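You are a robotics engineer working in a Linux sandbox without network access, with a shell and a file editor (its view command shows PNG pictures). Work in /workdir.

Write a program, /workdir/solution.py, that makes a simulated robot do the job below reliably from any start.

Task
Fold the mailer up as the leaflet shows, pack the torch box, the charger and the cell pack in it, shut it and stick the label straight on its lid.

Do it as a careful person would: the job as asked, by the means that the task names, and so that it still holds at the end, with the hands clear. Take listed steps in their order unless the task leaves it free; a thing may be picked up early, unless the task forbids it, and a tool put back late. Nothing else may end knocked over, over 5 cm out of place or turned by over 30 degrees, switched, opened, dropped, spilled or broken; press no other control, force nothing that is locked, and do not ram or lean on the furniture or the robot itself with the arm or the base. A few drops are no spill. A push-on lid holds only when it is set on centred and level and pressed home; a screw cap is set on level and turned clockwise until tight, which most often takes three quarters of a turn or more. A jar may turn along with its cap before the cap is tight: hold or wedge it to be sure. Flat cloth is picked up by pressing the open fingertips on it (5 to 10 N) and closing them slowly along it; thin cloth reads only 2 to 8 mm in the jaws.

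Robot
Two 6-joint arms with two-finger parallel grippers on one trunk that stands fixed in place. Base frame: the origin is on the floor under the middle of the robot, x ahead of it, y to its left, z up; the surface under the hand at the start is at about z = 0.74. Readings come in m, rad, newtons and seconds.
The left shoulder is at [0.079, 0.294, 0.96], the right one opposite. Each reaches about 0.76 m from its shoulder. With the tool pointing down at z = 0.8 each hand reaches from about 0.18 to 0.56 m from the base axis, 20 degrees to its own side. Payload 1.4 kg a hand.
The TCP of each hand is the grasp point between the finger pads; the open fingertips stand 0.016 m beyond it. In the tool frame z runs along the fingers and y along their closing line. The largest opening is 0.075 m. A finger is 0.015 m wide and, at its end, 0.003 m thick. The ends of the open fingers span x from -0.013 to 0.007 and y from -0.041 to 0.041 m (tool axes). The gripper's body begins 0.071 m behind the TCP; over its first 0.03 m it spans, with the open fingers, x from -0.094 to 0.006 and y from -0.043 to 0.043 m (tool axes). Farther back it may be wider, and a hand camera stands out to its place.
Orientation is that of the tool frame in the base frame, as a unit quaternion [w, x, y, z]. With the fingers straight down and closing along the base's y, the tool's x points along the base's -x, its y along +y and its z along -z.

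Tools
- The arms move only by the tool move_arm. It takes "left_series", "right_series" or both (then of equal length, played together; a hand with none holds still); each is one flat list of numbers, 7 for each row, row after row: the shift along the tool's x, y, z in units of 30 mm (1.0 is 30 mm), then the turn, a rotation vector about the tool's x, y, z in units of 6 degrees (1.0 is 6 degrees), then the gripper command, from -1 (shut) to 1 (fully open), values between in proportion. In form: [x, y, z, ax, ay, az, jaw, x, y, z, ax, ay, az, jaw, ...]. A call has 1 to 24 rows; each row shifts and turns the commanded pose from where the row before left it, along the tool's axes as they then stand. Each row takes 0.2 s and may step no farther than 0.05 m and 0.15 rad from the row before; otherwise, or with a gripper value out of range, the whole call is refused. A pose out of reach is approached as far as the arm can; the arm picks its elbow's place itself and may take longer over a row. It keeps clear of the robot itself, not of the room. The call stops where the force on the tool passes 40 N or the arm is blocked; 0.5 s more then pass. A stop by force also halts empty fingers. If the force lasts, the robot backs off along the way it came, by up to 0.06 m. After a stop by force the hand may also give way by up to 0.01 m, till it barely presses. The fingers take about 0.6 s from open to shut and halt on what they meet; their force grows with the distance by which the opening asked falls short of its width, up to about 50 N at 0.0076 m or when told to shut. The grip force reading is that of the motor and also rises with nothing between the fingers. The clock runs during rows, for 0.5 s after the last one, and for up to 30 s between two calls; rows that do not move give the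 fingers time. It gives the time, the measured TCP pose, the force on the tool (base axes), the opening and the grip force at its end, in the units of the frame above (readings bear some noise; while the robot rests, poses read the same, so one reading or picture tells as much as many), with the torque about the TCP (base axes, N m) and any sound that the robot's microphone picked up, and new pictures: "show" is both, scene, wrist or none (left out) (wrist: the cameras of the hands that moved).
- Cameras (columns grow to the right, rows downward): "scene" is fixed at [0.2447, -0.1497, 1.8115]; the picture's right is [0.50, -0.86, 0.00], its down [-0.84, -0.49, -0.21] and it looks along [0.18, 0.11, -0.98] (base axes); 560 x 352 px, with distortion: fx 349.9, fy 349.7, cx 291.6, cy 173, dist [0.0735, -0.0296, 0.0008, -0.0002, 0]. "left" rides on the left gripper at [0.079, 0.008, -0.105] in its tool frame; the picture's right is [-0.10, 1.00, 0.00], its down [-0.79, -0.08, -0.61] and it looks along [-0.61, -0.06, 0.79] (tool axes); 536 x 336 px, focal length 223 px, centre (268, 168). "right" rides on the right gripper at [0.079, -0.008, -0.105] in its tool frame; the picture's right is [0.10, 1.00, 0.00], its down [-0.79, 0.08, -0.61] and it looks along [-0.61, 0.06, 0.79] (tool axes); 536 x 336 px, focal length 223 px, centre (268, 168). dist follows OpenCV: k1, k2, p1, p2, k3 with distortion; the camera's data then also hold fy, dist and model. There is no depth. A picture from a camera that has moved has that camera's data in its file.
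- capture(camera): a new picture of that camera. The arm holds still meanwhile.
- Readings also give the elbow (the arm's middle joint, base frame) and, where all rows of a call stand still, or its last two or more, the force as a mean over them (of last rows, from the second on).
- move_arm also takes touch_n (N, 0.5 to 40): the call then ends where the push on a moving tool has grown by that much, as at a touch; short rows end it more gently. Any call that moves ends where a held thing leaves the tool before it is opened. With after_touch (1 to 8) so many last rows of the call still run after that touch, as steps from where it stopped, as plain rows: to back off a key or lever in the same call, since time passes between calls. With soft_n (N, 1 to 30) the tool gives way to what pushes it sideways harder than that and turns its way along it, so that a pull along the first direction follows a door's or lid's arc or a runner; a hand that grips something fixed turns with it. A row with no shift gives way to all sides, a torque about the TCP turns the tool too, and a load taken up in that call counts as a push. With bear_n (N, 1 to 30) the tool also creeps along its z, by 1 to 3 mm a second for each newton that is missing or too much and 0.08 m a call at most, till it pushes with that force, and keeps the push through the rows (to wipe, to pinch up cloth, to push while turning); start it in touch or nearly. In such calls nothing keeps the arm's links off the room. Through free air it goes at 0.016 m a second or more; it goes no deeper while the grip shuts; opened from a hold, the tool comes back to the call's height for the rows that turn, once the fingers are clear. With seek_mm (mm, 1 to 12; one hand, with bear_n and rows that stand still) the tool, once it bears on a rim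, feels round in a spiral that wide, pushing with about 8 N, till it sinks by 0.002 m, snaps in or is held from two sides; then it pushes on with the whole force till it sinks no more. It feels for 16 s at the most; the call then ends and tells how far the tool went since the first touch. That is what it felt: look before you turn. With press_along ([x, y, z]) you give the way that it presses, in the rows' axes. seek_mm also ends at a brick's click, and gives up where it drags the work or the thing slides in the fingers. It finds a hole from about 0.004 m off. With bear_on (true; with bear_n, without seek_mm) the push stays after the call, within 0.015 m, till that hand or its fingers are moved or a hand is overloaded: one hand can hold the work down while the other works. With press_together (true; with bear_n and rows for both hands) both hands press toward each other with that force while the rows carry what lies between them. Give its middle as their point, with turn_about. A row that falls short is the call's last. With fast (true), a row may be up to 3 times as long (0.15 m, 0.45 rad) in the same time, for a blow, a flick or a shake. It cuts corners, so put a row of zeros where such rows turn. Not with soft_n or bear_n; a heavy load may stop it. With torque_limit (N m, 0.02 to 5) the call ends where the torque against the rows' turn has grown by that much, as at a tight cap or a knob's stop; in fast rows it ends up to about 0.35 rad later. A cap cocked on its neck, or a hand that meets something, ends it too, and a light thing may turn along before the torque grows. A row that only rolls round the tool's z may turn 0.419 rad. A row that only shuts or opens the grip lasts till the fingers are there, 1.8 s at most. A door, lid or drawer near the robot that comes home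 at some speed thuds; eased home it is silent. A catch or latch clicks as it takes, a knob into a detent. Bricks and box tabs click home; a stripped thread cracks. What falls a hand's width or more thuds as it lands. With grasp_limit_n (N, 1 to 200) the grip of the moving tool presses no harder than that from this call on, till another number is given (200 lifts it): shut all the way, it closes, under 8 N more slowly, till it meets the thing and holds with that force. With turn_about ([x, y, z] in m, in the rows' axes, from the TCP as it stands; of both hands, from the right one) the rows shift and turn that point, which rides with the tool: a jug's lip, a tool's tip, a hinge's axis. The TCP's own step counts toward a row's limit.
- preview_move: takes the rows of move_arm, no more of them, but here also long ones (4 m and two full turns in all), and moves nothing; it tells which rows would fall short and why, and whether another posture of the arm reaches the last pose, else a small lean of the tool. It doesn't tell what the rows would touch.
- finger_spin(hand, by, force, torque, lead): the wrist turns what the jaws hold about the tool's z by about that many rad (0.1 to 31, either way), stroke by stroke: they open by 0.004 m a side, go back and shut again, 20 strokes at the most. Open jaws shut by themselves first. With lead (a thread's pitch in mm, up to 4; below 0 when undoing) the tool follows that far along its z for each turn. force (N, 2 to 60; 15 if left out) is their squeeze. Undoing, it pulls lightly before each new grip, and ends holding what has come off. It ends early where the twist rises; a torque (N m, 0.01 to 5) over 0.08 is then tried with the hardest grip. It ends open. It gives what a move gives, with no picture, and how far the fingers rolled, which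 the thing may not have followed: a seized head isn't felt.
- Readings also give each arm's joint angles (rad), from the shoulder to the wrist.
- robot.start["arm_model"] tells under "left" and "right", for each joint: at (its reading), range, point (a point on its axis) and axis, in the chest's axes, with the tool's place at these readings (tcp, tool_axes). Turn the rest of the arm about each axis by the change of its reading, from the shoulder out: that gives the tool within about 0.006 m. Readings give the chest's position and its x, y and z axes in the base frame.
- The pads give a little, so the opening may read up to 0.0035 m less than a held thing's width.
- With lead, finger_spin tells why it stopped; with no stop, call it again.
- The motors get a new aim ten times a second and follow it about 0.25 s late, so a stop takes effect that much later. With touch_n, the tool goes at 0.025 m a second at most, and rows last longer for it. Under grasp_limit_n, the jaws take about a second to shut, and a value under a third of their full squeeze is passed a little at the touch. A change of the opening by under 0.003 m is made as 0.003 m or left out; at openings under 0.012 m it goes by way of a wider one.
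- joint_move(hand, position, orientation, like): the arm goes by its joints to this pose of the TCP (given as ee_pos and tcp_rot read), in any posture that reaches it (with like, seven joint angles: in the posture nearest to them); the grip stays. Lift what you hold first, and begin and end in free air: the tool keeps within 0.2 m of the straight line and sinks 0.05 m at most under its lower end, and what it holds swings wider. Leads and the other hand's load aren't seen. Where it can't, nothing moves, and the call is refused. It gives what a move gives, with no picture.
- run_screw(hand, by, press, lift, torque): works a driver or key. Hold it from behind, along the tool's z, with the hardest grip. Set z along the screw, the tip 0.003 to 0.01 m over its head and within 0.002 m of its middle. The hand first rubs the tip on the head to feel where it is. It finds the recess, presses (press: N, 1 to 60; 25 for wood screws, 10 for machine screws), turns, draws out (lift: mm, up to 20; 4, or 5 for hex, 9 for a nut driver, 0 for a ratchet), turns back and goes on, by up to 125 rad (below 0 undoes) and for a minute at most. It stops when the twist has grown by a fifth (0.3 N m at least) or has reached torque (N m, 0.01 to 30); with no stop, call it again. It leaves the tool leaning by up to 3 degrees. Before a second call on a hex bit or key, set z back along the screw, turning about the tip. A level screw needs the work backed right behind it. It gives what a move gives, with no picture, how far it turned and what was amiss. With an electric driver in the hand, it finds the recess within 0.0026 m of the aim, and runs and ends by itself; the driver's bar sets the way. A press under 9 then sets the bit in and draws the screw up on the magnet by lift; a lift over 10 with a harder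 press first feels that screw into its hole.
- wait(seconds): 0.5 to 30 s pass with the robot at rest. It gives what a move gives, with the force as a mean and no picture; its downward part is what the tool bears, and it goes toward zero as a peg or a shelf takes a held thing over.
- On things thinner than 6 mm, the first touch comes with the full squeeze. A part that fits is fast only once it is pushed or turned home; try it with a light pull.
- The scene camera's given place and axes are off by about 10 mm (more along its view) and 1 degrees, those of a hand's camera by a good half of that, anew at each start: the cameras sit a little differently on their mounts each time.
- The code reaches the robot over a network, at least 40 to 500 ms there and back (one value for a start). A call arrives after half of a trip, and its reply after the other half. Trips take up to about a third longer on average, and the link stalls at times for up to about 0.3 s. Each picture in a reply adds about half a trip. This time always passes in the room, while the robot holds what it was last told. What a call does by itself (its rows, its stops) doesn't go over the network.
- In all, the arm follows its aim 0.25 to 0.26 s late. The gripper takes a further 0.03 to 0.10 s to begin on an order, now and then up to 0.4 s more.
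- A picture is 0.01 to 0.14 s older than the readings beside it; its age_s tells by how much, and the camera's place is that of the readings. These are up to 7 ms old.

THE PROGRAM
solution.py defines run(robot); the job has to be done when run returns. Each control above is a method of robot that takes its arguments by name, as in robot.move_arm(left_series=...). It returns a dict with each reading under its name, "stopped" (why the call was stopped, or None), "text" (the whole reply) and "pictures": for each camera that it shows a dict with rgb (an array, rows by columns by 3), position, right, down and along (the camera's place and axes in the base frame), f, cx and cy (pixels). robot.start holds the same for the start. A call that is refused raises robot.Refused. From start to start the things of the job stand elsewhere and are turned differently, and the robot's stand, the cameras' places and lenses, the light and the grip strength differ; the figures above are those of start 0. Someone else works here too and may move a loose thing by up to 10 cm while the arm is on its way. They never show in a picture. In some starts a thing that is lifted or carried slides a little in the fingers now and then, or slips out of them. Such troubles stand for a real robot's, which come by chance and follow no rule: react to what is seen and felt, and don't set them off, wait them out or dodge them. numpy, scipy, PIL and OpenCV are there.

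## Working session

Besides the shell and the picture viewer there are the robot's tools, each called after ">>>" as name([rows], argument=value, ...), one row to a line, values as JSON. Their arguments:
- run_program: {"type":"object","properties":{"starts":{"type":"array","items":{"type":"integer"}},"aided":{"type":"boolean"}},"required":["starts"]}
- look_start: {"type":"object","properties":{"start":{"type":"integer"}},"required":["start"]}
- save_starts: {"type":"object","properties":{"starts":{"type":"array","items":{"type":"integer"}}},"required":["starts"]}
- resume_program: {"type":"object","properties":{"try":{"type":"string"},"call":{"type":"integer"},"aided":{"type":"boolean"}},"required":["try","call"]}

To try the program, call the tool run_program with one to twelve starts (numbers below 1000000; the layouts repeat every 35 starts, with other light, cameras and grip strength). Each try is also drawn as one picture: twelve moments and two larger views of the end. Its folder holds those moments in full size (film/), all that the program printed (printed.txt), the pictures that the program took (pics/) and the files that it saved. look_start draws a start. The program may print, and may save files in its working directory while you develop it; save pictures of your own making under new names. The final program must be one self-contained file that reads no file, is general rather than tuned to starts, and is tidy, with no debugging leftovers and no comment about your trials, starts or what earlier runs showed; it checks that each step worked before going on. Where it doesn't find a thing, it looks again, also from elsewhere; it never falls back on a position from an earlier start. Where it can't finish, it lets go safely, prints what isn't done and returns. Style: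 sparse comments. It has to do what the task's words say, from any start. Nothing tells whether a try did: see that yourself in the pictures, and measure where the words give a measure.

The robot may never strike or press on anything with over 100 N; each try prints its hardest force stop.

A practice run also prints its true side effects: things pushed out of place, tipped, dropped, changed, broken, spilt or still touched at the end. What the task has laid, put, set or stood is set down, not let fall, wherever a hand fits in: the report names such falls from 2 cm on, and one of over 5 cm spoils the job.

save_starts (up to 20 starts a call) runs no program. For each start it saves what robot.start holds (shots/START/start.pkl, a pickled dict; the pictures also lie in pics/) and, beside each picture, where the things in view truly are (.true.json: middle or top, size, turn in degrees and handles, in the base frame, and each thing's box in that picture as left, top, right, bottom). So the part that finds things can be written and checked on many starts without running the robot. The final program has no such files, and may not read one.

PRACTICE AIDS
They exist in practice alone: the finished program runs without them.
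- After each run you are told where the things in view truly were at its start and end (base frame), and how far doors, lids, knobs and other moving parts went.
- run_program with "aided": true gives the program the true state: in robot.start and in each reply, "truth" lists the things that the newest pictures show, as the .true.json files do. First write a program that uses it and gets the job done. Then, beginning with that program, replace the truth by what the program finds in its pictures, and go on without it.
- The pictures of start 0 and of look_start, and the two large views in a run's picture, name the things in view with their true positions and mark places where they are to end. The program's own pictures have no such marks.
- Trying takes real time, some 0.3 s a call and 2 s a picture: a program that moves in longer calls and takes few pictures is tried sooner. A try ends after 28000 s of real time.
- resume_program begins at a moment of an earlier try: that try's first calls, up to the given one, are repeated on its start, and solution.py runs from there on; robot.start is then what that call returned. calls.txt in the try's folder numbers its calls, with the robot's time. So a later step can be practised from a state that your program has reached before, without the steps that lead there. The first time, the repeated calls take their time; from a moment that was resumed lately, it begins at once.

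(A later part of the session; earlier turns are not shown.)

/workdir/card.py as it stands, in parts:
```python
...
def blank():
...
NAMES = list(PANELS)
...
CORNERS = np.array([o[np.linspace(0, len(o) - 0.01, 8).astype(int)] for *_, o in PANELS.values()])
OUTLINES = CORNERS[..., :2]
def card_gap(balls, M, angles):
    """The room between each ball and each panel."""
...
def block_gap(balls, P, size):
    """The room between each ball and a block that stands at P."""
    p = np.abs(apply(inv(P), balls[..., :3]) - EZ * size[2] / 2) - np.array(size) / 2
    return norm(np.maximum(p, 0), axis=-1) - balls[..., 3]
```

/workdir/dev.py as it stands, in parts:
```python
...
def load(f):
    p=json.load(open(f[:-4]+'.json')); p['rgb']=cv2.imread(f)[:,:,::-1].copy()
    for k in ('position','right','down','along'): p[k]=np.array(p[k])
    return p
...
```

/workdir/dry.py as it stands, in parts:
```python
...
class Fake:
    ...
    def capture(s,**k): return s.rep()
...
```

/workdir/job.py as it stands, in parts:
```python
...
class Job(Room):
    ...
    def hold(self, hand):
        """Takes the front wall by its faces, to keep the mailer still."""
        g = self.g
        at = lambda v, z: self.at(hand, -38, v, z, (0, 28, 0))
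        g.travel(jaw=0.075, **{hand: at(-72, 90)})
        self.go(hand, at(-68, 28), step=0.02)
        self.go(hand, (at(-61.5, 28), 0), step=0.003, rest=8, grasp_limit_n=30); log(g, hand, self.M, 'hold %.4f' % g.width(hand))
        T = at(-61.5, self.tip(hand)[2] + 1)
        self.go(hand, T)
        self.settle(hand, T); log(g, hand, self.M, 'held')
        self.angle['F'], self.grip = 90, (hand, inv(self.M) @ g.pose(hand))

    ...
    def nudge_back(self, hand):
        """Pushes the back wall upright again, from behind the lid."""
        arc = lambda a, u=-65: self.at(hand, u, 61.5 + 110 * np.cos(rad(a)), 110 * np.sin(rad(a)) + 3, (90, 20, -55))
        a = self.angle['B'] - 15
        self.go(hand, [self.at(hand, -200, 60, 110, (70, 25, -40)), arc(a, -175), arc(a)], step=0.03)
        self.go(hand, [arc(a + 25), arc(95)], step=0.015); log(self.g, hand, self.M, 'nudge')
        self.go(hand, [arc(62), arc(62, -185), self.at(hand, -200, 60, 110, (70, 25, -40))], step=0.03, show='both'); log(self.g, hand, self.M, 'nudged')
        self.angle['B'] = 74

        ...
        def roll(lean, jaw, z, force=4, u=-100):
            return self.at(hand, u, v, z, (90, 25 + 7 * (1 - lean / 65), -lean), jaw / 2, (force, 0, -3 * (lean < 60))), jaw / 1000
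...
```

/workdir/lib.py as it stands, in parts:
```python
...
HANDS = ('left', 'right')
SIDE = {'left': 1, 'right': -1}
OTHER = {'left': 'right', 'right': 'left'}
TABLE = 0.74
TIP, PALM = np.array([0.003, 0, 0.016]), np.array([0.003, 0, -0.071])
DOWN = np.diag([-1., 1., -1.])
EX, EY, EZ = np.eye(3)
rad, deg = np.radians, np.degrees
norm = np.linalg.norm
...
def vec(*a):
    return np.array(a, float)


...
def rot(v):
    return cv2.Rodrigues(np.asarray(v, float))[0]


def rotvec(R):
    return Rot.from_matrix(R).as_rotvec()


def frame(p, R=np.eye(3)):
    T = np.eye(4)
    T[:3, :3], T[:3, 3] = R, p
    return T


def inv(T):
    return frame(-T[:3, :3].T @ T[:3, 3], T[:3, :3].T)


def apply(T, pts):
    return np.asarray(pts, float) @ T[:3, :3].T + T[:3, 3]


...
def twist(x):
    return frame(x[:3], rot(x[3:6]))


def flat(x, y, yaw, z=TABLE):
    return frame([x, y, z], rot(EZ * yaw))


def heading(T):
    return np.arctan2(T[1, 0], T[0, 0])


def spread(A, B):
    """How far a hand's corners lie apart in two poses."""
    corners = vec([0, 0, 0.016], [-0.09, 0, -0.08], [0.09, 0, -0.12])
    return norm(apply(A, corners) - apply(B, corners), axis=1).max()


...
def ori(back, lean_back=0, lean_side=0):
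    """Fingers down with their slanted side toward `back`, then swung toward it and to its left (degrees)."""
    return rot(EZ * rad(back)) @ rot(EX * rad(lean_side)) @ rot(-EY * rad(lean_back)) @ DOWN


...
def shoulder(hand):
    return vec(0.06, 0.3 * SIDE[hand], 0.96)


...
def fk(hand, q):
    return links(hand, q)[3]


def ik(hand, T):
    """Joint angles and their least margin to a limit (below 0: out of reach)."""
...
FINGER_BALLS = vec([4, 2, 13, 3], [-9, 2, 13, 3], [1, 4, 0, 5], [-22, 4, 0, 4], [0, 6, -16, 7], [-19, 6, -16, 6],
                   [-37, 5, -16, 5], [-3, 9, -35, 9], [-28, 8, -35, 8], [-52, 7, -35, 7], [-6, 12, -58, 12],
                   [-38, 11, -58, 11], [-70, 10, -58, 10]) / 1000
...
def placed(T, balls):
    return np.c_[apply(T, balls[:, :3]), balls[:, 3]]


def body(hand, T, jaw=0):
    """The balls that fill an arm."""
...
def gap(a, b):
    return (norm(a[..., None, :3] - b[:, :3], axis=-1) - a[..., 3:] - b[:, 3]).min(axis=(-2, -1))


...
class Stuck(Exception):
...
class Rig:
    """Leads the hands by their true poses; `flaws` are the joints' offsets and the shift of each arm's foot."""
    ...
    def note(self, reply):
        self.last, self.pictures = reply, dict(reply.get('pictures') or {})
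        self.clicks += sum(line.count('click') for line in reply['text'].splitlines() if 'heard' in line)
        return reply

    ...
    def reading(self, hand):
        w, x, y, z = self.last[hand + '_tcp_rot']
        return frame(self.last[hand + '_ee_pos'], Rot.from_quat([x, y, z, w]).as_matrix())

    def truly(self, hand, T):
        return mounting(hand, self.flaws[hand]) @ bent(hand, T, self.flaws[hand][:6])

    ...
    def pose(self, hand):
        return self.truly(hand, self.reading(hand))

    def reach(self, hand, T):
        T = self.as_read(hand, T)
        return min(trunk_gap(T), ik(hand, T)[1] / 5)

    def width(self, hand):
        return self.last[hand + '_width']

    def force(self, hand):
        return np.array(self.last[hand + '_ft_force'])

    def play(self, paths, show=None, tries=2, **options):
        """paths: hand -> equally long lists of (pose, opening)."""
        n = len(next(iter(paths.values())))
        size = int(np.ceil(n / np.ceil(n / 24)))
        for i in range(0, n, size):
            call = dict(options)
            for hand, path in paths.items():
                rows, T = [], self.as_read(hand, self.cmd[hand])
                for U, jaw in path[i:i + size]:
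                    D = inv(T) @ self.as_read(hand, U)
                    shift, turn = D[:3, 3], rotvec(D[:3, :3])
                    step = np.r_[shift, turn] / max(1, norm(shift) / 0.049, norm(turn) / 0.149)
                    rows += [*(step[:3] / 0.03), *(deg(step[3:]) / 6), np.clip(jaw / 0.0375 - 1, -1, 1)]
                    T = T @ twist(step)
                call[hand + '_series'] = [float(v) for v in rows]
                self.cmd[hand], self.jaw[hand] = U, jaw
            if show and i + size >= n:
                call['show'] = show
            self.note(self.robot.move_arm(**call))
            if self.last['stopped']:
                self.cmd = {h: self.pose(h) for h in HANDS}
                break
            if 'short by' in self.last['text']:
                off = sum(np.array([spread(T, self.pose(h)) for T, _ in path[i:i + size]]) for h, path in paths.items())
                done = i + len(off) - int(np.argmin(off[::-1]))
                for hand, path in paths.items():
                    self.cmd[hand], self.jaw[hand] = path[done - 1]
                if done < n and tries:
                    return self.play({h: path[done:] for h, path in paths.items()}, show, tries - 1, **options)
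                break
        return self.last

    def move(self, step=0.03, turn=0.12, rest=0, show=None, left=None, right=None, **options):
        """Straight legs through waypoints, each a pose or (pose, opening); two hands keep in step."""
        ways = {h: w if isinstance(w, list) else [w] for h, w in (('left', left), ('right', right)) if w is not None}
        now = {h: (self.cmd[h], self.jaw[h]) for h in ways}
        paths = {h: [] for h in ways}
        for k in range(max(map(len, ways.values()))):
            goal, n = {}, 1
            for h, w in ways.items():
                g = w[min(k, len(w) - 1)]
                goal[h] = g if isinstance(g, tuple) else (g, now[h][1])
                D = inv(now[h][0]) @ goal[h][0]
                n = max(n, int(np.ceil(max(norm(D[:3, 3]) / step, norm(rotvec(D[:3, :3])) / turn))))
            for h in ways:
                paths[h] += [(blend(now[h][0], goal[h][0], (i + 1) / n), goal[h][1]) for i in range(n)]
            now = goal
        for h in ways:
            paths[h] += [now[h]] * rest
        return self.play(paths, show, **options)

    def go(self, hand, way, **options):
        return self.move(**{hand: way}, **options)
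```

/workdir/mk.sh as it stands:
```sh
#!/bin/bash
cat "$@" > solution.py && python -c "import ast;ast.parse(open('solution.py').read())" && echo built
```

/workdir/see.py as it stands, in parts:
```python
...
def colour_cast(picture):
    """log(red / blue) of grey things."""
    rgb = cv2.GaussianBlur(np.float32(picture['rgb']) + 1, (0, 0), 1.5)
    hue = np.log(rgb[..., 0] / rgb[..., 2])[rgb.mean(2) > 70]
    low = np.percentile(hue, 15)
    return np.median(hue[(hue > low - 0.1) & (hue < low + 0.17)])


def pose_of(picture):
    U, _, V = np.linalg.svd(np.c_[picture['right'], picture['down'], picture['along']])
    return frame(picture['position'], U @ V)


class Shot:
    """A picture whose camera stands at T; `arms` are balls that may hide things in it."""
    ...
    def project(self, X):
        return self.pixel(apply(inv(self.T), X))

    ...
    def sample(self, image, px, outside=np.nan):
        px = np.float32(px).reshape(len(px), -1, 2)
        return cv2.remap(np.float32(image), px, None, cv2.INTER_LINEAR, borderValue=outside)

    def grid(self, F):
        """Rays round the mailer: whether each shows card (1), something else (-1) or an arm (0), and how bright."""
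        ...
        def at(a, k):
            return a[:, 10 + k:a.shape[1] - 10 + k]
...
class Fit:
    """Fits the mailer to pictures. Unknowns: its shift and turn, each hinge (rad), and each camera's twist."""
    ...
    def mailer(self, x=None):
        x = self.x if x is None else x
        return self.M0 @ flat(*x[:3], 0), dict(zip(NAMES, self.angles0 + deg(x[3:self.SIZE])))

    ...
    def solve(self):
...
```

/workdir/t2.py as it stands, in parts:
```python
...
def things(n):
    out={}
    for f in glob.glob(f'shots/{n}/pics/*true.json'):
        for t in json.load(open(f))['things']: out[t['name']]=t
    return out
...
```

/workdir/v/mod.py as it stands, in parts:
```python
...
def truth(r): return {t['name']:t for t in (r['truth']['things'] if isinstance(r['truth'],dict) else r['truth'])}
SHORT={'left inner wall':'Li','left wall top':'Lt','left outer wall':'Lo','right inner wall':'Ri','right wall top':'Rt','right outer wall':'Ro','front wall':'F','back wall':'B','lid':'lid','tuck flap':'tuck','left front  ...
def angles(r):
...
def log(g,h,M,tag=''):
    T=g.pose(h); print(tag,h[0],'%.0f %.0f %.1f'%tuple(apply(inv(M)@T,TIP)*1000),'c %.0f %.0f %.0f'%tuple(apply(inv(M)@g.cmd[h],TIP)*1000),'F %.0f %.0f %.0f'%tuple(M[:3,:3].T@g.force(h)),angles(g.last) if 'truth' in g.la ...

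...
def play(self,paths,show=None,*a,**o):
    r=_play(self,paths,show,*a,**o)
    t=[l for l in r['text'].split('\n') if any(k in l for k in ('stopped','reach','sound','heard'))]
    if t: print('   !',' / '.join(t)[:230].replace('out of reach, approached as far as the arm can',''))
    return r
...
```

View /workdir/v/m.png

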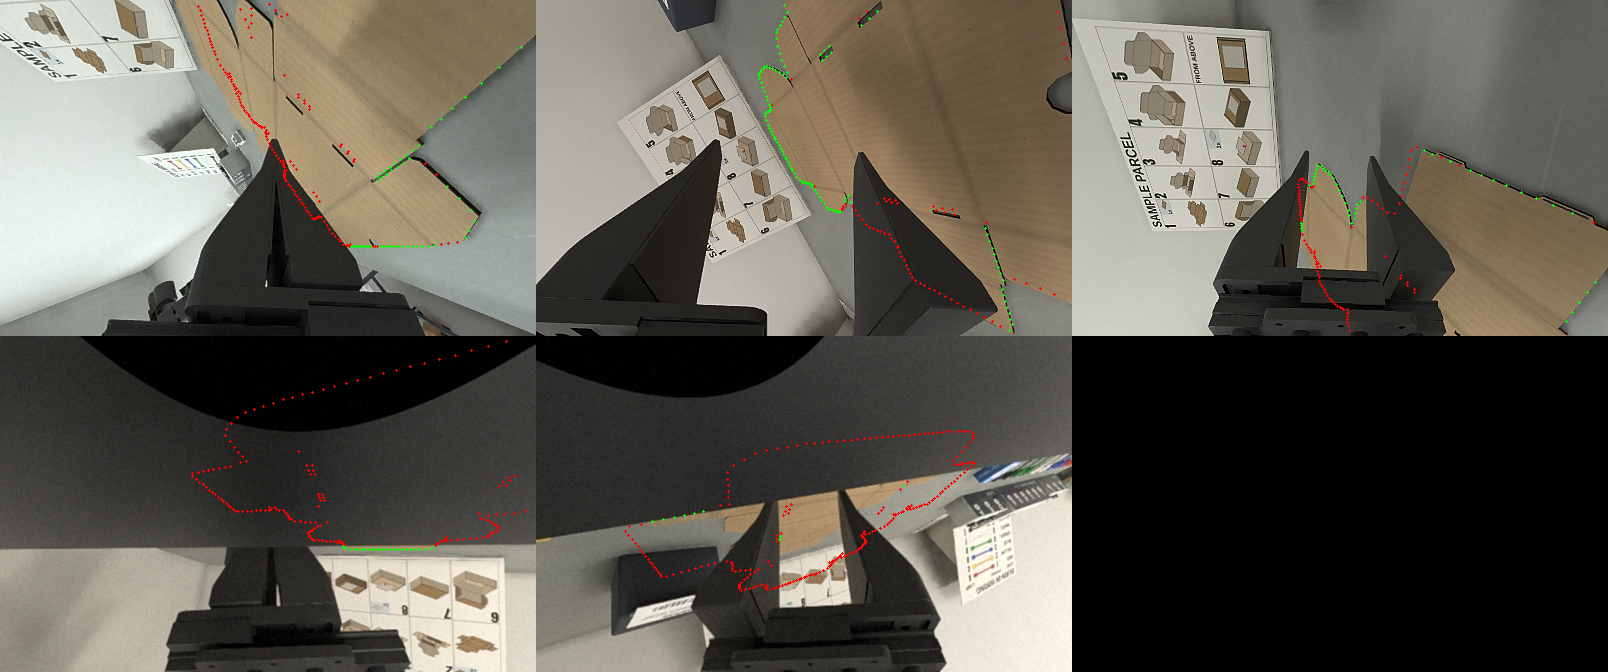

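```bash
cd /workdir; python - <<'E'
s=open('lib.py').read()
s=s.replace("def play(self, paths, show=None, tries=2, **options):","def play(self, paths, tries=2, **options):")
s=s.replace('''            if show and i + size >= n:
                call['show'] = show
''','')
s=s.replace("for h, path in paths.items()}, show, tries - 1,","for h, path in paths.items()}, tries - 1,")
s=s.replace("rest=0, show=None, left=None","rest=0, left=None").replace("return self.play(paths, show, **options)","return self.play(paths, **options)")
open('lib.py','w').write(s)
E
cat > world.py <<'E'


SIZE = {'torch box': (0.04, 0.072, 0.026), 'charger': (0.032, 0.08, 0.022), 'cell pack': (0.036, 0.052, 0.024),
        'feeder': (0.12, 0.142, 0.078), 'leaflet': (0.44, 0.16, 0.3)}
ITEMS = ('torch box', 'charger', 'cell pack')


def aside(hand, z=0.93):
    return frame([0.31, 0.34 * SIDE[hand], z], DOWN)


def wide(hand):
    return frame([0.22, 0.54 * SIDE[hand], 0.98], ori(50 * SIDE[hand]))


class Room(Rig):
    """Knows where things are, and leads the arms round them."""

    def __init__(self, robot):
        super().__init__(robot)
        self.M, self.angle, self.things, self.level = None, {}, {}, TABLE + 0.085
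        self.load = {h: np.zeros((0, 4)) for h in HANDS}

    def arm(self, hand, T, jaw):
        return np.vstack([placed(T, self.load[hand]), body(hand, T, jaw)])

    def room(self, hand, poses, jaw):
        """For each pose, the least room between the arm and anything else."""
        balls = np.array([self.arm(hand, T, jaw) for T in poses])
        mate = OTHER[hand]
        gaps = [gap(balls, self.arm(mate, self.pose(mate), self.jaw[mate])), (balls[..., 2] - balls[..., 3]).min(-1) - self.level]
        if self.M is not None:
            gaps.append(card_gap(balls[:, :-3], self.M, self.angle).min(axis=(1, 2)))
        gaps += [block_gap(balls, P, SIZE[name]).min(-1) for name, P in self.things.items()]
        return np.min(gaps, axis=0)

    def route(self, hand, goal, jaw, margin=0.025):
        """By how much the best way to the goal misses the margin, and its poses."""
        start = self.cmd[hand]
        ends = self.room(hand, [start, goal], jaw)
        slack = min(0.004, self.reach(hand, goal), self.reach(hand, start))

        def lay(stops):
            q = [ik(hand, T)[0] for T in stops]
            path = []
            for a, b, T in zip(q, q[1:], stops[1:]):
                n = int(np.abs(b - a).max() / 0.09) + 1
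                path += [fk(hand, a + (b - a) * i / n) for i in range(1, n)] + [T]
            return path

        def shortfall(path):
            away = np.array([[spread(T, E) for T in path] for E in (start, goal)])
            need = np.minimum(margin, (ends[:, None] + 0.2 * away).min(0) - 0.003)
            return max(0, (need - self.room(hand, path, jaw)).max(), 3 * (slack - min(self.reach(hand, T) for T in path)))

        def steps_off(E, room):
            lifts = [vec(-x, y * SIDE[hand], z) for x in (0, 0.05) for y in (0, 0.08, 0.16) for z in (0, 0.05, 0.11)][1:]
            offers = [frame(d) @ E for d in lifts] + [E @ frame(-EZ * 0.07)]
            return [[]] + [[T] for T in offers if self.reach(hand, T) > 0.005 and self.room(hand, [T], jaw)[0] > min(margin, room + 0.008)]

        direct = lay([start, goal])
        best = (shortfall(direct), direct)
        if best[0] > 0:
            leave, come = steps_off(start, ends[0]), steps_off(goal, ends[1])
            between = [[], [aside(hand, 0.88)], [aside(hand, 0.96)]]
            ways = [[start, *a, *m, *b, goal] for a in leave for b in come for m in between]
            q = {id(T): ik(hand, T)[0] for way in leave + come + between + [[start, goal]] for T in way}
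            ways.sort(key=lambda way: sum(norm((q[id(a)] - q[id(b)]) * [2, 2, 2, 1, 1, 0.5]) for a, b in zip(way, way[1:])))
            for way in ways[1:10] + ways[10::max(1, len(ways) // 50)]:
                path = lay(way)
                best = min(best, (shortfall(path), path), key=lambda b: b[0])
                if best[0] == 0:
                    break
        return best

    def travel(self, hand, goal, jaw=None, exact=True):
        """Through free air to the goal; there the command is matched to the pose again."""
        jaw = self.jaw[hand] if jaw is None else jaw
        for _ in range(3):
            miss, path = self.route(hand, goal, max(jaw, self.jaw[hand]))
            if miss > 0.002: self.say('ROUTE', hand, miss)  #d
            reply = self.go(hand, [(T, jaw) for T in path], step=0.04, turn=0.14, rest=1)
            if not reply['stopped'] or 'held' in reply['stopped']:
                break
        if exact and spread(self.pose(hand), goal) > 0.002:
            self.cmd[hand] = self.pose(hand)
            self.go(hand, goal, step=0.01, rest=1)
E
cat > eyes.py <<'E'


CAMERAS = ('scene', 'left', 'right')
FLAW_MEAN = vec(*[0] * 9, 0.009, -0.011, 0, *[0] * 6)
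FLAW_DOUBT = vec(*[0.03] * 6, *[0.003] * 3, *[0.008] * 3, *[0.007] * 3, *[0.012] * 3)
PLAN_STEP = 0.004
PLAN = np.mgrid[0.05:1.0:PLAN_STEP, -0.7:0.75:PLAN_STEP].transpose(1, 2, 0)


def untwist(T):
    return np.r_[T[:3, 3], rotvec(T[:3, :3])]


class Eyes(Room):
    """Calibrates the arms and cameras on the flat blank, and finds things."""

    def __init__(self, robot):
        super().__init__(robot)
        self.cast = {c: colour_cast(self.picture(c)) for c in CAMERAS}
        self.mount = {h: inv(self.reading(h)) @ pose_of(self.picture(h)) for h in HANDS}
        self.tweak = {c: np.zeros(6) for c in CAMERAS}

    def picture(self, camera):
        if camera not in self.pictures:
            self.pictures[camera] = self.robot.capture(camera=camera)['pictures'][camera]
        return self.pictures[camera]

    def eye(self, camera, given):
        """Where a camera truly is."""
        if camera in HANDS:
            given = self.truly(camera, given @ inv(self.mount[camera])) @ self.mount[camera]
        return given @ twist(self.tweak[camera])

    def shot(self, camera):
        arms = []
        for h in HANDS:
            balls = body(h, self.pose(h), self.width(h))
            upper = [[*(shoulder(h) + s * (balls[-1, :3] - shoulder(h))), 0.045] for s in np.linspace(0, 1, 6)]
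            arms += [*balls[:2 * len(FINGER_BALLS)]] if h == camera else [*balls, *upper]
        picture = self.picture(camera)
        return Shot(picture, self.eye(camera, pose_of(picture)), self.cast[camera], arms)

    def plan_view(self, shot, image, outside=0):
        """A picture laid out on the table's grid."""
        X = np.dstack([PLAN, np.full(PLAN.shape[:2], TABLE)])
        return shot.sample(image, np.where(apply(inv(shot.T), X)[..., 2:] > 0.02, shot.project(X), -9), outside)

    def find_blank(self):
        """Searches the whole table for the flat blank."""
        shot = self.shot('scene')
        votes = self.plan_view(shot, 2 * shot.card - 1 + shot.hidden)
        offers = []
        for yaw in rad(np.arange(0, 360, 5)):
            mask = np.zeros((161, 161), np.float32)
            for outline in OUTLINES:
                cv2.fillConvexPoly(mask, np.int32(np.round(outline @ rot(EZ * yaw)[1::-1, :2].T / PLAN_STEP + 80)), 1)
            _, score, _, (j, i) = cv2.minMaxLoc(cv2.filter2D(votes, -1, mask, borderType=cv2.BORDER_CONSTANT))
            offers.append((score / mask.sum(), *PLAN[i, j], yaw))
        score, *place = max(offers)
        fit = Fit([shot], flat(*place), {}, np.r_[0.003, 0.003, 0.02, np.zeros(len(NAMES) + 6)]).solve()
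        self.say('blank', score, fit.found, fit.quality)  #d
        if score < 0.3:
            raise Stuck('the flat mailer is not in view')
        self.M, self.angle = fit.mailer()

    def find_leaflet(self):
        shot = self.shot('scene')
        light = self.plan_view(shot, shot.light * (1 - shot.arms))
        level = np.median(light[(light > 0) & (np.abs(PLAN - [0.55, 0.1]) < [0.12, 0.5]).all(-1)])
        bright = np.uint8((light > 1.3 * level) & (np.abs(PLAN - [0.72, 0.08]) < [0.15, 0.45]).all(-1))
        bright = cv2.morphologyEx(cv2.morphologyEx(bright, cv2.MORPH_OPEN, np.ones((2, 2))), cv2.MORPH_CLOSE, np.ones((5, 5)))
        n, labels, stats, _ = cv2.connectedComponentsWithStats(bright)
        boards = [k for k in range(1, n) if stats[k, cv2.CC_STAT_WIDTH] * PLAN_STEP > 0.25]
        if boards:
            points = PLAN[labels == max(boards, key=lambda k: stats[k, cv2.CC_STAT_AREA])]
            hull = cv2.convexHull(np.float32(points))[:, 0]
            a, b = max(zip(hull, np.roll(hull, -1, 0)), key=lambda e: e[0][1] - e[1][1])
            self.things['leaflet'] = flat(*(a + b) / 2, np.arctan2(*(b - a)[::-1])) @ frame(EY * SIZE['leaflet'][1] / 2)

    def tour(self, hand, seed, count=12):
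        """Poses that show the blank to a hand's camera and differ in all joints."""
        rng = np.random.default_rng(seed)
        corners, offers = apply(self.M, CORNERS.reshape(-1, 3)), []
        for _ in range(20000):
            place = rng.uniform([0.27, -0.1, 0.85], [0.52, 0.35, 0.98]) * [1, SIDE[hand], 1]
            T = frame(place, ori(-SIDE[hand] * rng.uniform(-40, 110), rng.uniform(-10, 55), rng.uniform(-60, 60)))
            eye = T @ self.mount[hand]
            c = apply(inv(eye), corners)
            if (eye[0, 3] > 0.22 and (np.abs(c[:, :2]) < c[:, 2:] * [1.1, 0.7]).all(1).mean() > 0.5
                    and self.reach(hand, T) > 0.035 and self.room(hand, [T], 0.075)[0] > 0.02):
                offers.append((ik(hand, T)[0] * [2, 2, 2, 1, 1, 0.7], T))
                if len(offers) == 150:
                    break
        chosen = offers[:1]
        while len(chosen) < min(count, len(offers)):
            chosen.append(max(offers, key=lambda a: min(norm(a[0] - b[0]) for b in chosen)))
        q = chosen[0][0]
        while chosen:
            q, T = chosen.pop(int(np.argmin([norm(a[0] - q) for a in chosen])))
            yield T

    def sight(self, hand, T):
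        """Measures where a hand's camera is, against the blank."""
        self.travel(hand, T, 0.075, exact=False)
        shot = self.shot(hand)
        fit = Fit([shot], self.M, {}, np.r_[np.zeros(Fit.SIZE), [0.02] * 3, [0.06] * 3]).solve()
        self.say('sight', fit.found, fit.quality, quiet=True)  #d
        if fit.quality < 0.68 or fit.found < 50:
            return []
        scatter = np.linalg.inv(fit.H[-6:, -6:] + 100 * np.eye(6)) + np.diag([0.0008 ** 2] * 3 + [0.003 ** 2] * 3)
        return [(hand, pose_of(self.picture(hand)), shot.T @ twist(fit.x[-6:]), np.linalg.cholesky(np.linalg.inv(scatter)).T)]

    def calibrate(self):
        views = []
        for seed in range(5):
            for hand in HANDS:
                if sum(view[0] == hand for view in views) < 9:
                    for T in self.tour(hand, seed):
                        views += self.sight(hand, T)
                    self.travel(hand, wide(hand), exact=False)
                    before = self.M
                    self.find_blank()
                    if spread(before, self.M) > 0.003:
                        views = []
                    else:
                        self.M = before
            if all(sum(view[0] == hand for view in views) >= 9 for hand in HANDS):
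                break
        else:
            raise Stuck('the hand cameras do not see the blank well enough')

        def misfit(z):
            for hand, part in zip(HANDS, z[3:].reshape(2, 18)):
                flaws = FLAW_MEAN * np.where(np.arange(18) == 9, SIDE[hand], 1) + FLAW_DOUBT * part
                self.flaws[hand], self.tweak[hand] = flaws[:12], flaws[12:]
            D = self.M @ flat(*z[:3] * 0.03, 0) @ inv(self.M)
            return np.concatenate([W @ untwist(inv(D @ T) @ self.eye(hand, given)) for hand, given, T, W in views] + [z])
        z = least_squares(misfit, least_squares(misfit, np.zeros(39), max_nfev=3).x, loss='soft_l1', f_scale=2, ftol=1e-3).x
        residual = misfit(z)
        self.say('calibrated', len(views), residual[:-39].std(), *[deg(self.flaws[h][:6]) for h in HANDS])  #d
        self.M = self.M @ flat(*z[:3] * 0.03, 0)
        self.cmd = {h: self.pose(h) for h in HANDS}
        self.tweak['scene'] = Fit([self.shot('scene')], self.M, {}, np.r_[np.zeros(Fit.SIZE), [0.01] * 3, [0.017] * 3]).solve().x[-6:]
E
cat > devh.py <<'E'


import pickle, time as _time, base64, zlib, traceback
np.set_printoptions(precision=4, suppress=True, linewidth=170)
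SHORT={'left inner wall':'Li','left wall top':'Lt','left outer wall':'Lo','right inner wall':'Ri','right wall top':'Rt','right outer wall':'Ro','front wall':'F','back wall':'B','lid':'lid','tuck flap':'tuck','left front ear':'eLF','right front ear':'eRF','left back ear':'eLB','right back ear':'eRB','left lid wing':'wL','right lid wing':'wR'}
RESUME = None
LOG = open('log.txt', 'w', buffering=1)
REC = open('looks.pkl', 'wb')
class Spy:
    def __init__(s, robot):
        s.r, s.n, s.Refused, s.start, s.truth, s.known, s.time = robot, 0, robot.Refused, robot.start, {}, {}, 0
        s.keep(robot.start)
    def keep(s, r):
        if 'truth' in r:
            s.truth = {t['name']: t for t in (r['truth']['things'] if isinstance(r['truth'], dict) else r['truth'])}
            s.known.update(s.truth)
        s.time = r.get('time', s.time)
        t = [l for l in r['text'].split('\n') if any(k in l for k in ('stopped', 'reach', 'sound', 'heard', 'short by'))]
        if t: print('   ! #%d' % s.n, ' / '.join(t).replace('out of reach, approached as far as the arm can', '')[:200], file=LOG)
        return r
    def __getattr__(s, name):
        def call(**k):
            s.n += 1
            return s.keep(getattr(s.r, name)(**k))
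        return call
def true_state(j, known=False):
    t = j.robot.known if known else j.robot.truth
    m = t.get('mailer')
    angle = {v: t['mailer ' + k]['now'] for k, v in SHORT.items() if 'mailer ' + k in t}
    if not m: return None, angle
    angle['floor'] = m['tilt']
    return flat(*m['centre'][:2], rad(m['yaw'])) @ frame(-EY * 0.0615 * (1 - np.cos(rad(m['tilt'])))), angle
def true_thing(j, name):
    t = j.robot.known.get('label' if name == 'feeder' else name)
    return t and flat(*t['centre'][:2], rad(t['yaw'])) @ frame(EY * 0.0235 * (name == 'feeder'))
def fmt(a):
    if isinstance(a, (float, np.floating)): return '%.4g' % a
    if isinstance(a, np.ndarray) and a.shape == (4, 4): return '(%.0f %.0f %.0f)' % (*a[:2, 3] * 1000, deg(heading(a)))
    if isinstance(a, np.ndarray): return '[' + ' '.join('%.3g' % v for v in a.ravel()) + ']'
    return str(a)
def say(j, *a, quiet=False):
    if quiet: return print(*map(fmt, a[1:]), end='; ', file=LOG)
    out = []
    for h in HANDS:
        if h in [x for x in a if isinstance(x, str)] and j.M is not None:
            out.append('tip %.0f %.0f %.0f' % tuple(apply(inv(j.M) @ j.pose(h), TIP) * 1000) + ' F %.0f %.0f %.0f' % tuple(j.M[:3, :3].T @ j.force(h)) + ' w%.1f' % (j.width(h) * 1000))
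    M, angle = true_state(j)
    s = ' '.join('%s=%.0f' % kv for kv in angle.items() if abs(kv[1]) > 1.5)
    if s == getattr(say, 'last', None): s = '='
    else: say.last = s
    print('#%d' % j.robot.n, *[fmt(x)[:1] if isinstance(x, str) and x in HANDS else fmt(x) for x in a], *out, '|', s, fmt(M) if M is not None else '', file=LOG)
Rig.say = say
def record(j, kind, cameras, **more):
    shots = []
    for c in cameras:
        p = j.picture(c); got = []
        keep = Shot.__init__
        Shot.__init__ = lambda self, picture, *a: got.extend(a)
        j.shot(c); Shot.__init__ = keep
        shots.append((c, {**p, 'rgb': cv2.imencode('.png', np.asarray(p['rgb']))[1]}, *got))
    pickle.dump(dict(kind=kind, call=j.robot.n, shots=shots, truth=dict(j.robot.truth), known=dict(j.robot.known), M=j.M, angle=dict(j.angle), things=dict(j.things), poses={h: j.pose(h) for h in HANDS}, **more), REC); REC.flush()
Rig.record = record
def checkpoint(j, name):
    state = {k: v for k, v in vars(j).items() if k not in ('robot', 'last', 'pictures')}
    pickle.dump((name, j.robot.n, state, j.robot.known), open('ck_%s.pkl' % name, 'wb'))
    print('== %s #%d t=%.0f real=%.0f cpu=%.0f' % (name, j.robot.n, j.robot.time, _time.time() - T0, _time.process_time()), file=LOG)
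T0 = _time.time()
E
cat > m5.py <<'E'

def run(robot):
    j=Eyes(Spy(robot)); L,R=HANDS
    for h in HANDS: j.travel(h,wide(h),exact=False)
    j.find_blank(); j.find_leaflet(); j.say('leaflet',j.things.get('leaflet'),j.M)
    j.calibrate(); j.say('M',j.M); j.find_leaflet(); checkpoint(j,'cal')
    j.record('survey',['scene'])
    j.level=TABLE+.005
    for n in ITEMS+('feeder',):
        P=true_thing(j,n)
        if P is not None: j.things[n]=P
    for n in ITEMS+('feeder',):
        if n not in j.things: continue
        P=j.things[n]; h=R if P[1,3]<0 else L
        opts=[(P@frame([0,0,.08])@frame(-ori(b,l)@TIP,ori(b,l))) for l in (35,20,0) for b in (90,-90)] if n!='feeder' else [P@frame([-.03,-.09,.13],ori(180,10,-45))]
        az=deg(np.arctan2(P[1,3]-.3*SIDE[h],P[0,3]-.06))
        far=[frame(P[:3,3]+[0,0,.08+.07*(n=='feeder')]-rot(EZ*rad(az))@EX*.05,ori(az,l)) for l in (10,30,50)]
        for group in (opts,far):
            ok=[T for T in group if j.reach(h,T)>.015 and j.room(h,[T],.075)[0]>.015]
            if ok: j.travel(h,ok[0],.07); j.record('hover',[h],name=n)
    for h in HANDS:
        j.travel(OTHER[h],wide(OTHER[h]))
        for u,v,turn in ((-40,20,(90,10,0)),(-60,20,(90,25,-50)),(-60,20,(0,28,0))):
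            R_=rot(-EZ*np.pi/2)@ori(90-SIDE[h]*(90-turn[0]),turn[1],turn[2]*SIDE[h]); at=lambda z:frame(apply(j.M,[0,0,z])-R_@TIP,R_)
            if j.reach(h,at(0))<.01 or j.room(h,[at(.04)],0)[0]<.01: continue
            j.travel(h,at(.04),0); j.go(h,at(.015),step=.02); j.go(h,at(-.006),step=.005,rest=1); j.say('touch',h,apply(j.pose(h),TIP)[2]*1000-743); j.go(h,at(.04))
    checkpoint(j,'end')
E
./mk.sh lib.py card.py see.py world.py eyes.py devh.py m5.py
```

```text
built
```

>>> run_program(starts=[1,6,31,21], aided=true)

```text
start 1: the program ran to its end; ended at 262 s after 111 calls; force stops 0; side effects: none; picture: runs/099_start1/film.png
truly, at the start (base frame, m): mailer middle [0.411, 0.055, 0.741], turned -83.0 degrees; torch box middle [0.312, 0.351, 0.753], turned 141.0 degrees; mailer inside top [0.415, 0.055, 0.743], turned -83.0 degrees; charger middle [0.607, 0.314, 0.751], turned 164.0 degrees; cell pack middle [0.317, -0.252, 0.752], turned -79.0 degrees; label middle [0.479, -0.366, 0.815], turned -77.0 degrees; mailer right front ear middle [0.334, -0.078, 0.741], turned to -0.0 degrees (shut 90.0, open 0.0); mailer right wall top middle [0.43, -0.109, 0.741], turned to 0.0 degrees (shut 90.0, open 0.0); mailer right inner wall middle [0.434, -0.143, 0.741], turned to 0.0 degrees (shut 90.0, open 0.0); mailer right outer wall middle [0.426, -0.075, 0.741], turned to 0.0 degrees (shut 90.0, open 0.0); mailer left front ear middle [0.306, 0.166, 0.741], turned to -0.0 degrees (shut 90.0, open 0.0); mailer front wall middle [0.319, 0.044, 0.741], turned to 0.0 degrees (shut 90.0, open 0.0); mailer left outer wall middle [0.396, 0.184, 0.741], turned to 0.0 degrees (shut 90.0, open 0.0); mailer left wall top middle [0.392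, 0.218, 0.741], turned to 0.0 degrees (shut 90.0, open 0.0); mailer left inner wall middle [0.388, 0.252, 0.741], turned to 0.0 degrees (shut 90.0, open 0.0); mailer right back ear middle [0.517, -0.056, 0.741], turned to 0.0 degrees (shut 90.0, open 0.0)
truly, at the end (base frame, m): mailer middle [0.413, 0.054, 0.741], turned -83.0 degrees; torch box middle [0.312, 0.351, 0.753], turned 141.0 degrees; mailer inside top [0.417, 0.055, 0.743], turned -83.0 degrees; charger middle [0.607, 0.314, 0.751], turned 164.0 degrees; cell pack middle [0.317, -0.252, 0.752], turned -79.0 degrees; label middle [0.479, -0.366, 0.815], turned -77.0 degrees; mailer front wall middle [0.321, 0.044, 0.742], turned to 0.0 degrees (shut 90.0, open 0.0); mailer back wall middle [0.506, 0.065, 0.741], turned to -0.0 degrees (shut 90.0, open 0.0); mailer right outer wall middle [0.428, -0.075, 0.742], turned to 0.0 degrees (shut 90.0, open 0.0); mailer left outer wall middle [0.398, 0.183, 0.742], turned to 0.0 degrees (shut 90.0, open 0.0); mailer right front ear middle [0.336, -0.078, 0.742], turned to 0.0 degrees (shut 90.0, open 0.0); mailer right back ear middle [0.518, -0.057, 0.742], turned to 0.0 degrees (shut 90.0, open 0.0); mailer right wall top middle [0.432, -0.109, 0.742], turned to -0.0 degrees (shut 90.0, open 0.0); mailer left front ear middle [0.308, 0.165, 0.742], turned to 0.0 degrees (shut 90.0, open 0.0); mailer left back ear middle [0.49, 0.186, 0.742], turned to 0.0 degrees (shut 90.0, open 0.0); mailer left wall top middle [0.394, 0.218, 0.742], turned to -0.0 degrees (shut 90.0, open 0.0)
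truly, parts that move: mailer right front ear turns from 90 (shut) to 0 (open) degrees: -0 at the start, -0 to -0 on the way, 0 at the end; mailer right wall top turns from 90 (shut) to 0 (open) degrees: 0 at the start, 0 to 0 on the way, -0 at the end; mailer right inner wall turns from 90 (shut) to 0 (open) degrees: 0 at the start, 0 to 0 on the way, -0 at the end; mailer right outer wall turns from 90 (shut) to 0 (open) degrees: 0 at the start, 0 to 0 on the way, 0 at the end; mailer left front ear turns from 90 (shut) to 0 (open) degrees: -0 at the start, -0 to -0 on the way, 0 at the end; mailer front wall turns from 90 (shut) to 0 (open) degrees: 0 at the start, 0 to 0 on the way, 0 at the end; mailer left outer wall turns from 90 (shut) to 0 (open) degrees: 0 at the start, 0 to 0 on the way, 0 at the end; mailer left wall top turns from 90 (shut) to 0 (open) degrees: 0 at the start, 0 to 0 on the way, -0 at the end

start 6: the program ran to its end; ended at 297 s after 134 calls; force stops 0; side effects: none; picture: runs/099_start6/film.png
truly, at the start (base frame, m): mailer middle [0.436, -0.074, 0.741], turned 82.0 degrees; torch box middle [0.387, 0.301, 0.753], turned -88.0 degrees; mailer inside top [0.432, -0.074, 0.743], turned 82.0 degrees; charger middle [0.542, 0.238, 0.751], turned -8.0 degrees; cell pack middle [0.426, -0.411, 0.752], turned -3.0 degrees; label middle [0.532, -0.384, 0.815], turned -57.0 degrees; black lead middle [0.374, 0.495, 0.743]; mailer left lid wing middle [0.238, -0.159, 0.741], turned to 0.0 degrees (shut 90.0, open 0.0); mailer left back ear middle [0.329, -0.183, 0.741], turned to 0.0 degrees (shut 90.0, open 0.0); black plug middle [0.486, 0.467, 0.746], turned -90.0 degrees; mailer lid middle [0.253,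 -0.05, 0.741], turned to -0.0 degrees (shut 90.0, open 0.0); mailer back wall middle [0.344, -0.062, 0.741], turned to -0.0 degrees (shut 90.0, open 0.0); mailer left outer wall middle [0.419, -0.203, 0.741], turned to 0.0 degrees (shut 90.0, open 0.0); mailer left wall top middle [0.414, -0.238, 0.741], turned to 0.0 degrees (shut 90.0, open 0.0); black plug middle [0.486, 0.523, 0.746], turned -90.0 degrees; mailer left inner wall middle [0.409, -0.272, 0.741], turned to 0.0 degrees (shut 90.0, open 0.0)
truly, at the end (base frame, m): mailer middle [0.438, -0.075, 0.741], turned 82.0 degrees; torch box middle [0.387, 0.301, 0.753], turned -88.0 degrees; mailer inside top [0.434, -0.074, 0.743], turned 82.0 degrees; charger middle [0.542, 0.238, 0.751], turned -8.0 degrees; cell pack middle [0.426, -0.411, 0.752], turned -3.0 degrees; label middle [0.532, -0.384, 0.815], turned -57.0 degrees; mailer back wall middle [0.346, -0.062, 0.742], turned to 0.0 degrees (shut 90.0, open 0.0); mailer front wall middle [0.53, -0.087, 0.742], turned to 0.0 degrees (shut 90.0, open 0.0); mailer left outer wall middle [0.421, -0.204, 0.742], turned to 0.0 degrees (shut 90.0, open 0.0); mailer right outer wall middle [0.456, 0.054, 0.742], turned to 0.0 degrees (shut 90.0, open 0.0); mailer left back ear middle [0.331, -0.184, 0.742], turned to 0.0 degrees (shut 90.0, open 0.0); mailer left front ear middle [0.513, -0.209, 0.742], turned to 0.0 degrees (shut 90.0, open 0.0); mailer left wall top middle [0.416, -0.238, 0.742], turned to -0.0 degrees (shut 90.0, open 0.0); mailer right back ear middle [0.364, 0.059, 0.742], turned to 0.0 degrees (shut 90.0, open 0.0); mailer right front ear middle [0.546, 0.034, 0.742], turned to 0.0 degrees (shut 90.0, open 0.0); mailer right wall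 top middle [0.46, 0.088, 0.742], turned to -0.0 degrees (shut 90.0, open 0.0)
truly, parts that move: mailer left lid wing turns from 90 (shut) to 0 (open) degrees: 0 at the start, 0 to 0 on the way, 0 at the end; mailer left back ear turns from 90 (shut) to 0 (open) degrees: 0 at the start, 0 to 0 on the way, 0 at the end; mailer lid turns from 90 (shut) to 0 (open) degrees: -0 at the start, -0 to -0 on the way, -0 at the end; mailer back wall turns from 90 (shut) to 0 (open) degrees: -0 at the start, -0 to -0 on the way, 0 at the end; mailer left outer wall turns from 90 (shut) to 0 (open) degrees: 0 at the start, 0 to 0 on the way, 0 at the end; mailer left wall top turns from 90 (shut) to 0 (open) degrees: 0 at the start, 0 to 0 on the way, -0 at the end; mailer left inner wall turns from 90 (shut) to 0 (open) degrees: 0 at the start, 0 to 0 on the way, -0 at the end; mailer tuck flap turns from 90 (shut) to 0 (open) degrees: -0 at the start, -0 to -0 on the way, -0 at the end

start 31: the program ran to its end; ended at 377 s after 185 calls; force stops 0; side effects: none; picture: runs/099_start31/film.png
truly, at the start (base frame, m): mailer middle [0.265, 0.117, 0.741], turned -83.0 degrees; torch box middle [0.315, 0.471, 0.753], turned -140.0 degrees; mailer inside top [0.269, 0.117, 0.743], turned -83.0 degrees; charger middle [0.402, 0.433, 0.751], turned 151.0 degrees; cell pack middle [0.234, -0.168, 0.752], turned 101.0 degrees; label middle [0.363, -0.217, 0.815], turned -53.0 degrees; mailer right outer wall middle [0.282, -0.012, 0.741], turned to 0.0 degrees (shut 90.0, open 0.0); mailer right wall top middle [0.286, -0.047, 0.741], turned to 0.0 degrees (shut 90.0, open 0.0); mailer right inner wall middle [0.29, -0.081, 0.741], turned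 to 0.0 degrees (shut 90.0, open 0.0); mailer right front ear middle [0.19, -0.016, 0.741], turned to -0.0 degrees (shut 90.0, open 0.0); mailer right back ear middle [0.372, 0.007, 0.741], turned to 0.0 degrees (shut 90.0, open 0.0); mailer front wall middle [0.173, 0.105, 0.741], turned to 0.0 degrees (shut 90.0, open 0.0); mailer back wall middle [0.358, 0.128, 0.741], turned to -0.0 degrees (shut 90.0, open 0.0); label feeder middle [0.391, -0.196, 0.777], turned -53.0 degrees; mailer left back ear middle [0.341, 0.25, 0.741], turned to 0.0 degrees (shut 90.0, open 0.0); mailer left outer wall middle [0.249, 0.246, 0.741], turned to 0.0 degrees (shut 90.0, open 0.0)
truly, at the end (base frame, m): mailer middle [0.265, 0.117, 0.741], turned -83.0 degrees; torch box middle [0.342, 0.541, 0.753], turned -139.0 degrees; mailer inside top [0.269, 0.117, 0.743], turned -83.0 degrees; charger middle [0.402, 0.433, 0.751], turned 151.0 degrees; cell pack middle [0.234, -0.168, 0.752], turned 101.0 degrees; label middle [0.363, -0.217, 0.815], turned -53.0 degrees; mailer back wall middle [0.358, 0.129, 0.741], turned to -0.0 degrees (shut 90.0, open 0.0); mailer front wall middle [0.173, 0.105, 0.742], turned to 0.0 degrees (shut 90.0, open 0.0); mailer right outer wall middle [0.282, -0.012, 0.742], turned to 0.0 degrees (shut 90.0, open 0.0); mailer left outer wall middle [0.249, 0.246, 0.742], turned to 0.0 degrees (shut 90.0, open 0.0); mailer right back ear middle [0.372, 0.007, 0.742], turned to 0.0 degrees (shut 90.0, open 0.0); mailer right front ear middle [0.19, -0.016, 0.742], turned to 0.0 degrees (shut 90.0, open 0.0); mailer left back ear middle [0.341, 0.25, 0.742], turned to 0.0 degrees (shut 90.0, open 0.0); mailer left front ear middle [0.159, 0.227, 0.742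], turned to 0.0 degrees (shut 90.0, open 0.0); mailer left wall top middle [0.245, 0.28, 0.742], turned to -0.0 degrees (shut 90.0, open 0.0); mailer lid middle [0.448, 0.14, 0.742], turned to 0.0 degrees (shut 90.0, open 0.0)
truly, parts that move: mailer right outer wall turns from 90 (shut) to 0 (open) degrees: 0 at the start, 0 to 0 on the way, 0 at the end; mailer right wall top turns from 90 (shut) to 0 (open) degrees: 0 at the start, 0 to 0 on the way, -0 at the end; mailer right inner wall turns from 90 (shut) to 0 (open) degrees: 0 at the start, 0 to 0 on the way, -0 at the end; mailer right front ear turns from 90 (shut) to 0 (open) degrees: -0 at the start, -0 to -0 on the way, 0 at the end; mailer right back ear turns from 90 (shut) to 0 (open) degrees: 0 at the start, 0 to 0 on the way, 0 at the end; mailer front wall turns from 90 (shut) to 0 (open) degrees: 0 at the start, 0 to 0 on the way, 0 at the end; mailer back wall turns from 90 (shut) to 0 (open) degrees: -0 at the start, -0 to -0 on the way, -0 at the end; mailer left back ear turns from 90 (shut) to 0 (open) degrees: 0 at the start, 0 to 0 on the way, 0 at the end

start 21: the program ran to its end; ended at 212 s after 102 calls; force stops 0; side effects: none; picture: runs/099_start21/film.png
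truly, at the start (base frame, m): mailer middle [0.473, -0.128, 0.741], turned -32.0 degrees; torch box middle [0.411, 0.169, 0.753], turned -30.0 degrees; mailer inside top [0.475, -0.125, 0.743], turned -32.0 degrees; charger middle [0.525, 0.283, 0.751], turned -117.0 degrees; cell pack middle [0.376, -0.33, 0.752], turned 97.0 degrees; label middle [0.557, -0.385, 0.815], turned -63.0 degrees; mailer left inner wall middle [0.303, -0.023, 0.741], turned to 0.0 degrees (shut 90.0, open 0.0); mailer left wall top middle [0.332, -0.041, 0.741], turned to 0.0 degrees (shut 90.0, open 0.0); mailer left outer wall middle [0.362, -0.06, 0.741], turned to 0.0 degrees (shut 90.0, open 0.0); mailer left back ear middle [0.417, 0.014, 0.741], turned to 0.0 degrees (shut 90.0, open 0.0); mailer left front ear middle [0.32, -0.142, 0.741], turned to -0.0 degrees (shut 90.0, open 0.0); mailer left lid wing middle [0.476, 0.088, 0.741], turned to 0.0 degrees (shut 90.0, open 0.0); mailer front wall middle [0.424, -0.207, 0.741], turned to 0.0 degrees (shut 90.0, open 0.0); mailer back wall middle [0.522, -0.049, 0.741], turned to -0.0 degrees (shut 90.0, open 0.0); mailer right front ear middle [0.528, -0.27, 0.741], turned to -0.0 degrees (shut 90.0, open 0.0); mailer lid middle [0.57, 0.029, 0.741], turned to -0.0 degrees (shut 90.0, open 0.0)
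truly, at the end (base frame, m): mailer middle [0.474, -0.129, 0.741], turned -32.0 degrees; torch box middle [0.411, 0.169, 0.753], turned -30.0 degrees; mailer inside top [0.476, -0.125, 0.743], turned -32.0 degrees; charger middle [0.525, 0.283, 0.751], turned -117.0 degrees; cell pack middle [0.376, -0.33, 0.752], turned 97.0 degrees; label middle [0.557, -0.385, 0.815], turned -63.0 degrees; mailer front wall middle [0.426, -0.208, 0.742], turned to 0.0 degrees (shut 90.0, open 0.0); mailer back wall middle [0.523, -0.049, 0.742], turned to 0.0 degrees (shut 90.0, open 0.0); mailer left outer wall middle [0.363, -0.061, 0.742], turned to 0.0 degrees (shut 90.0, open 0.0); mailer right outer wall middle [0.585, -0.197, 0.742], turned to 0.0 degrees (shut 90.0, open 0.0); mailer left front ear middle [0.322, -0.143, 0.742], turned to 0.0 degrees (shut 90.0, open 0.0); mailer left back ear middle [0.418, 0.013, 0.742], turned to 0.0 degrees (shut 90.0, open 0.0); mailer right back ear middle [0.626, -0.115, 0.742], turned to 0.0 degrees (shut 90.0, open 0.0); mailer left wall top middle [0.334, -0.043, 0.742], turned to -0.0 degrees (shut 90.0, open 0.0); mailer right wall top middle [0.615, -0.215, 0.742], turned to -0.0 degrees (shut 90.0, open 0.0); mailer lid middle [0.571, 0.028, 0.742], turned to -0.0 degrees (shut 90.0, open 0.0)
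truly, parts that move: mailer left inner wall turns from 90 (shut) to 0 (open) degrees: 0 at the start, 0 to 0 on the way, -0 at the end; mailer left wall top turns from 90 (shut) to 0 (open) degrees: 0 at the start, 0 to 0 on the way, -0 at the end; mailer left outer wall turns from 90 (shut) to 0 (open) degrees: 0 at the start, 0 to 0 on the way, 0 at the end; mailer left back ear turns from 90 (shut) to 0 (open) degrees: 0 at the start, 0 to 0 on the way, 0 at the end; mailer left front ear turns from 90 (shut) to 0 (open) degrees: -0 at the start, -0 to -0 on the way, 0 at the end; mailer left lid wing turns from 90 (shut) to 0 (open) degrees: 0 at the start, 0 to 0 on the way, 0 at the end; mailer front wall turns from 90 (shut) to 0 (open) degrees: 0 at the start, 0 to 0 on the way, 0 at the end; mailer back wall turns from 90 (shut) to 0 (open) degrees: -0 at the start, -0 to -0 on the way, 0 at the end
```

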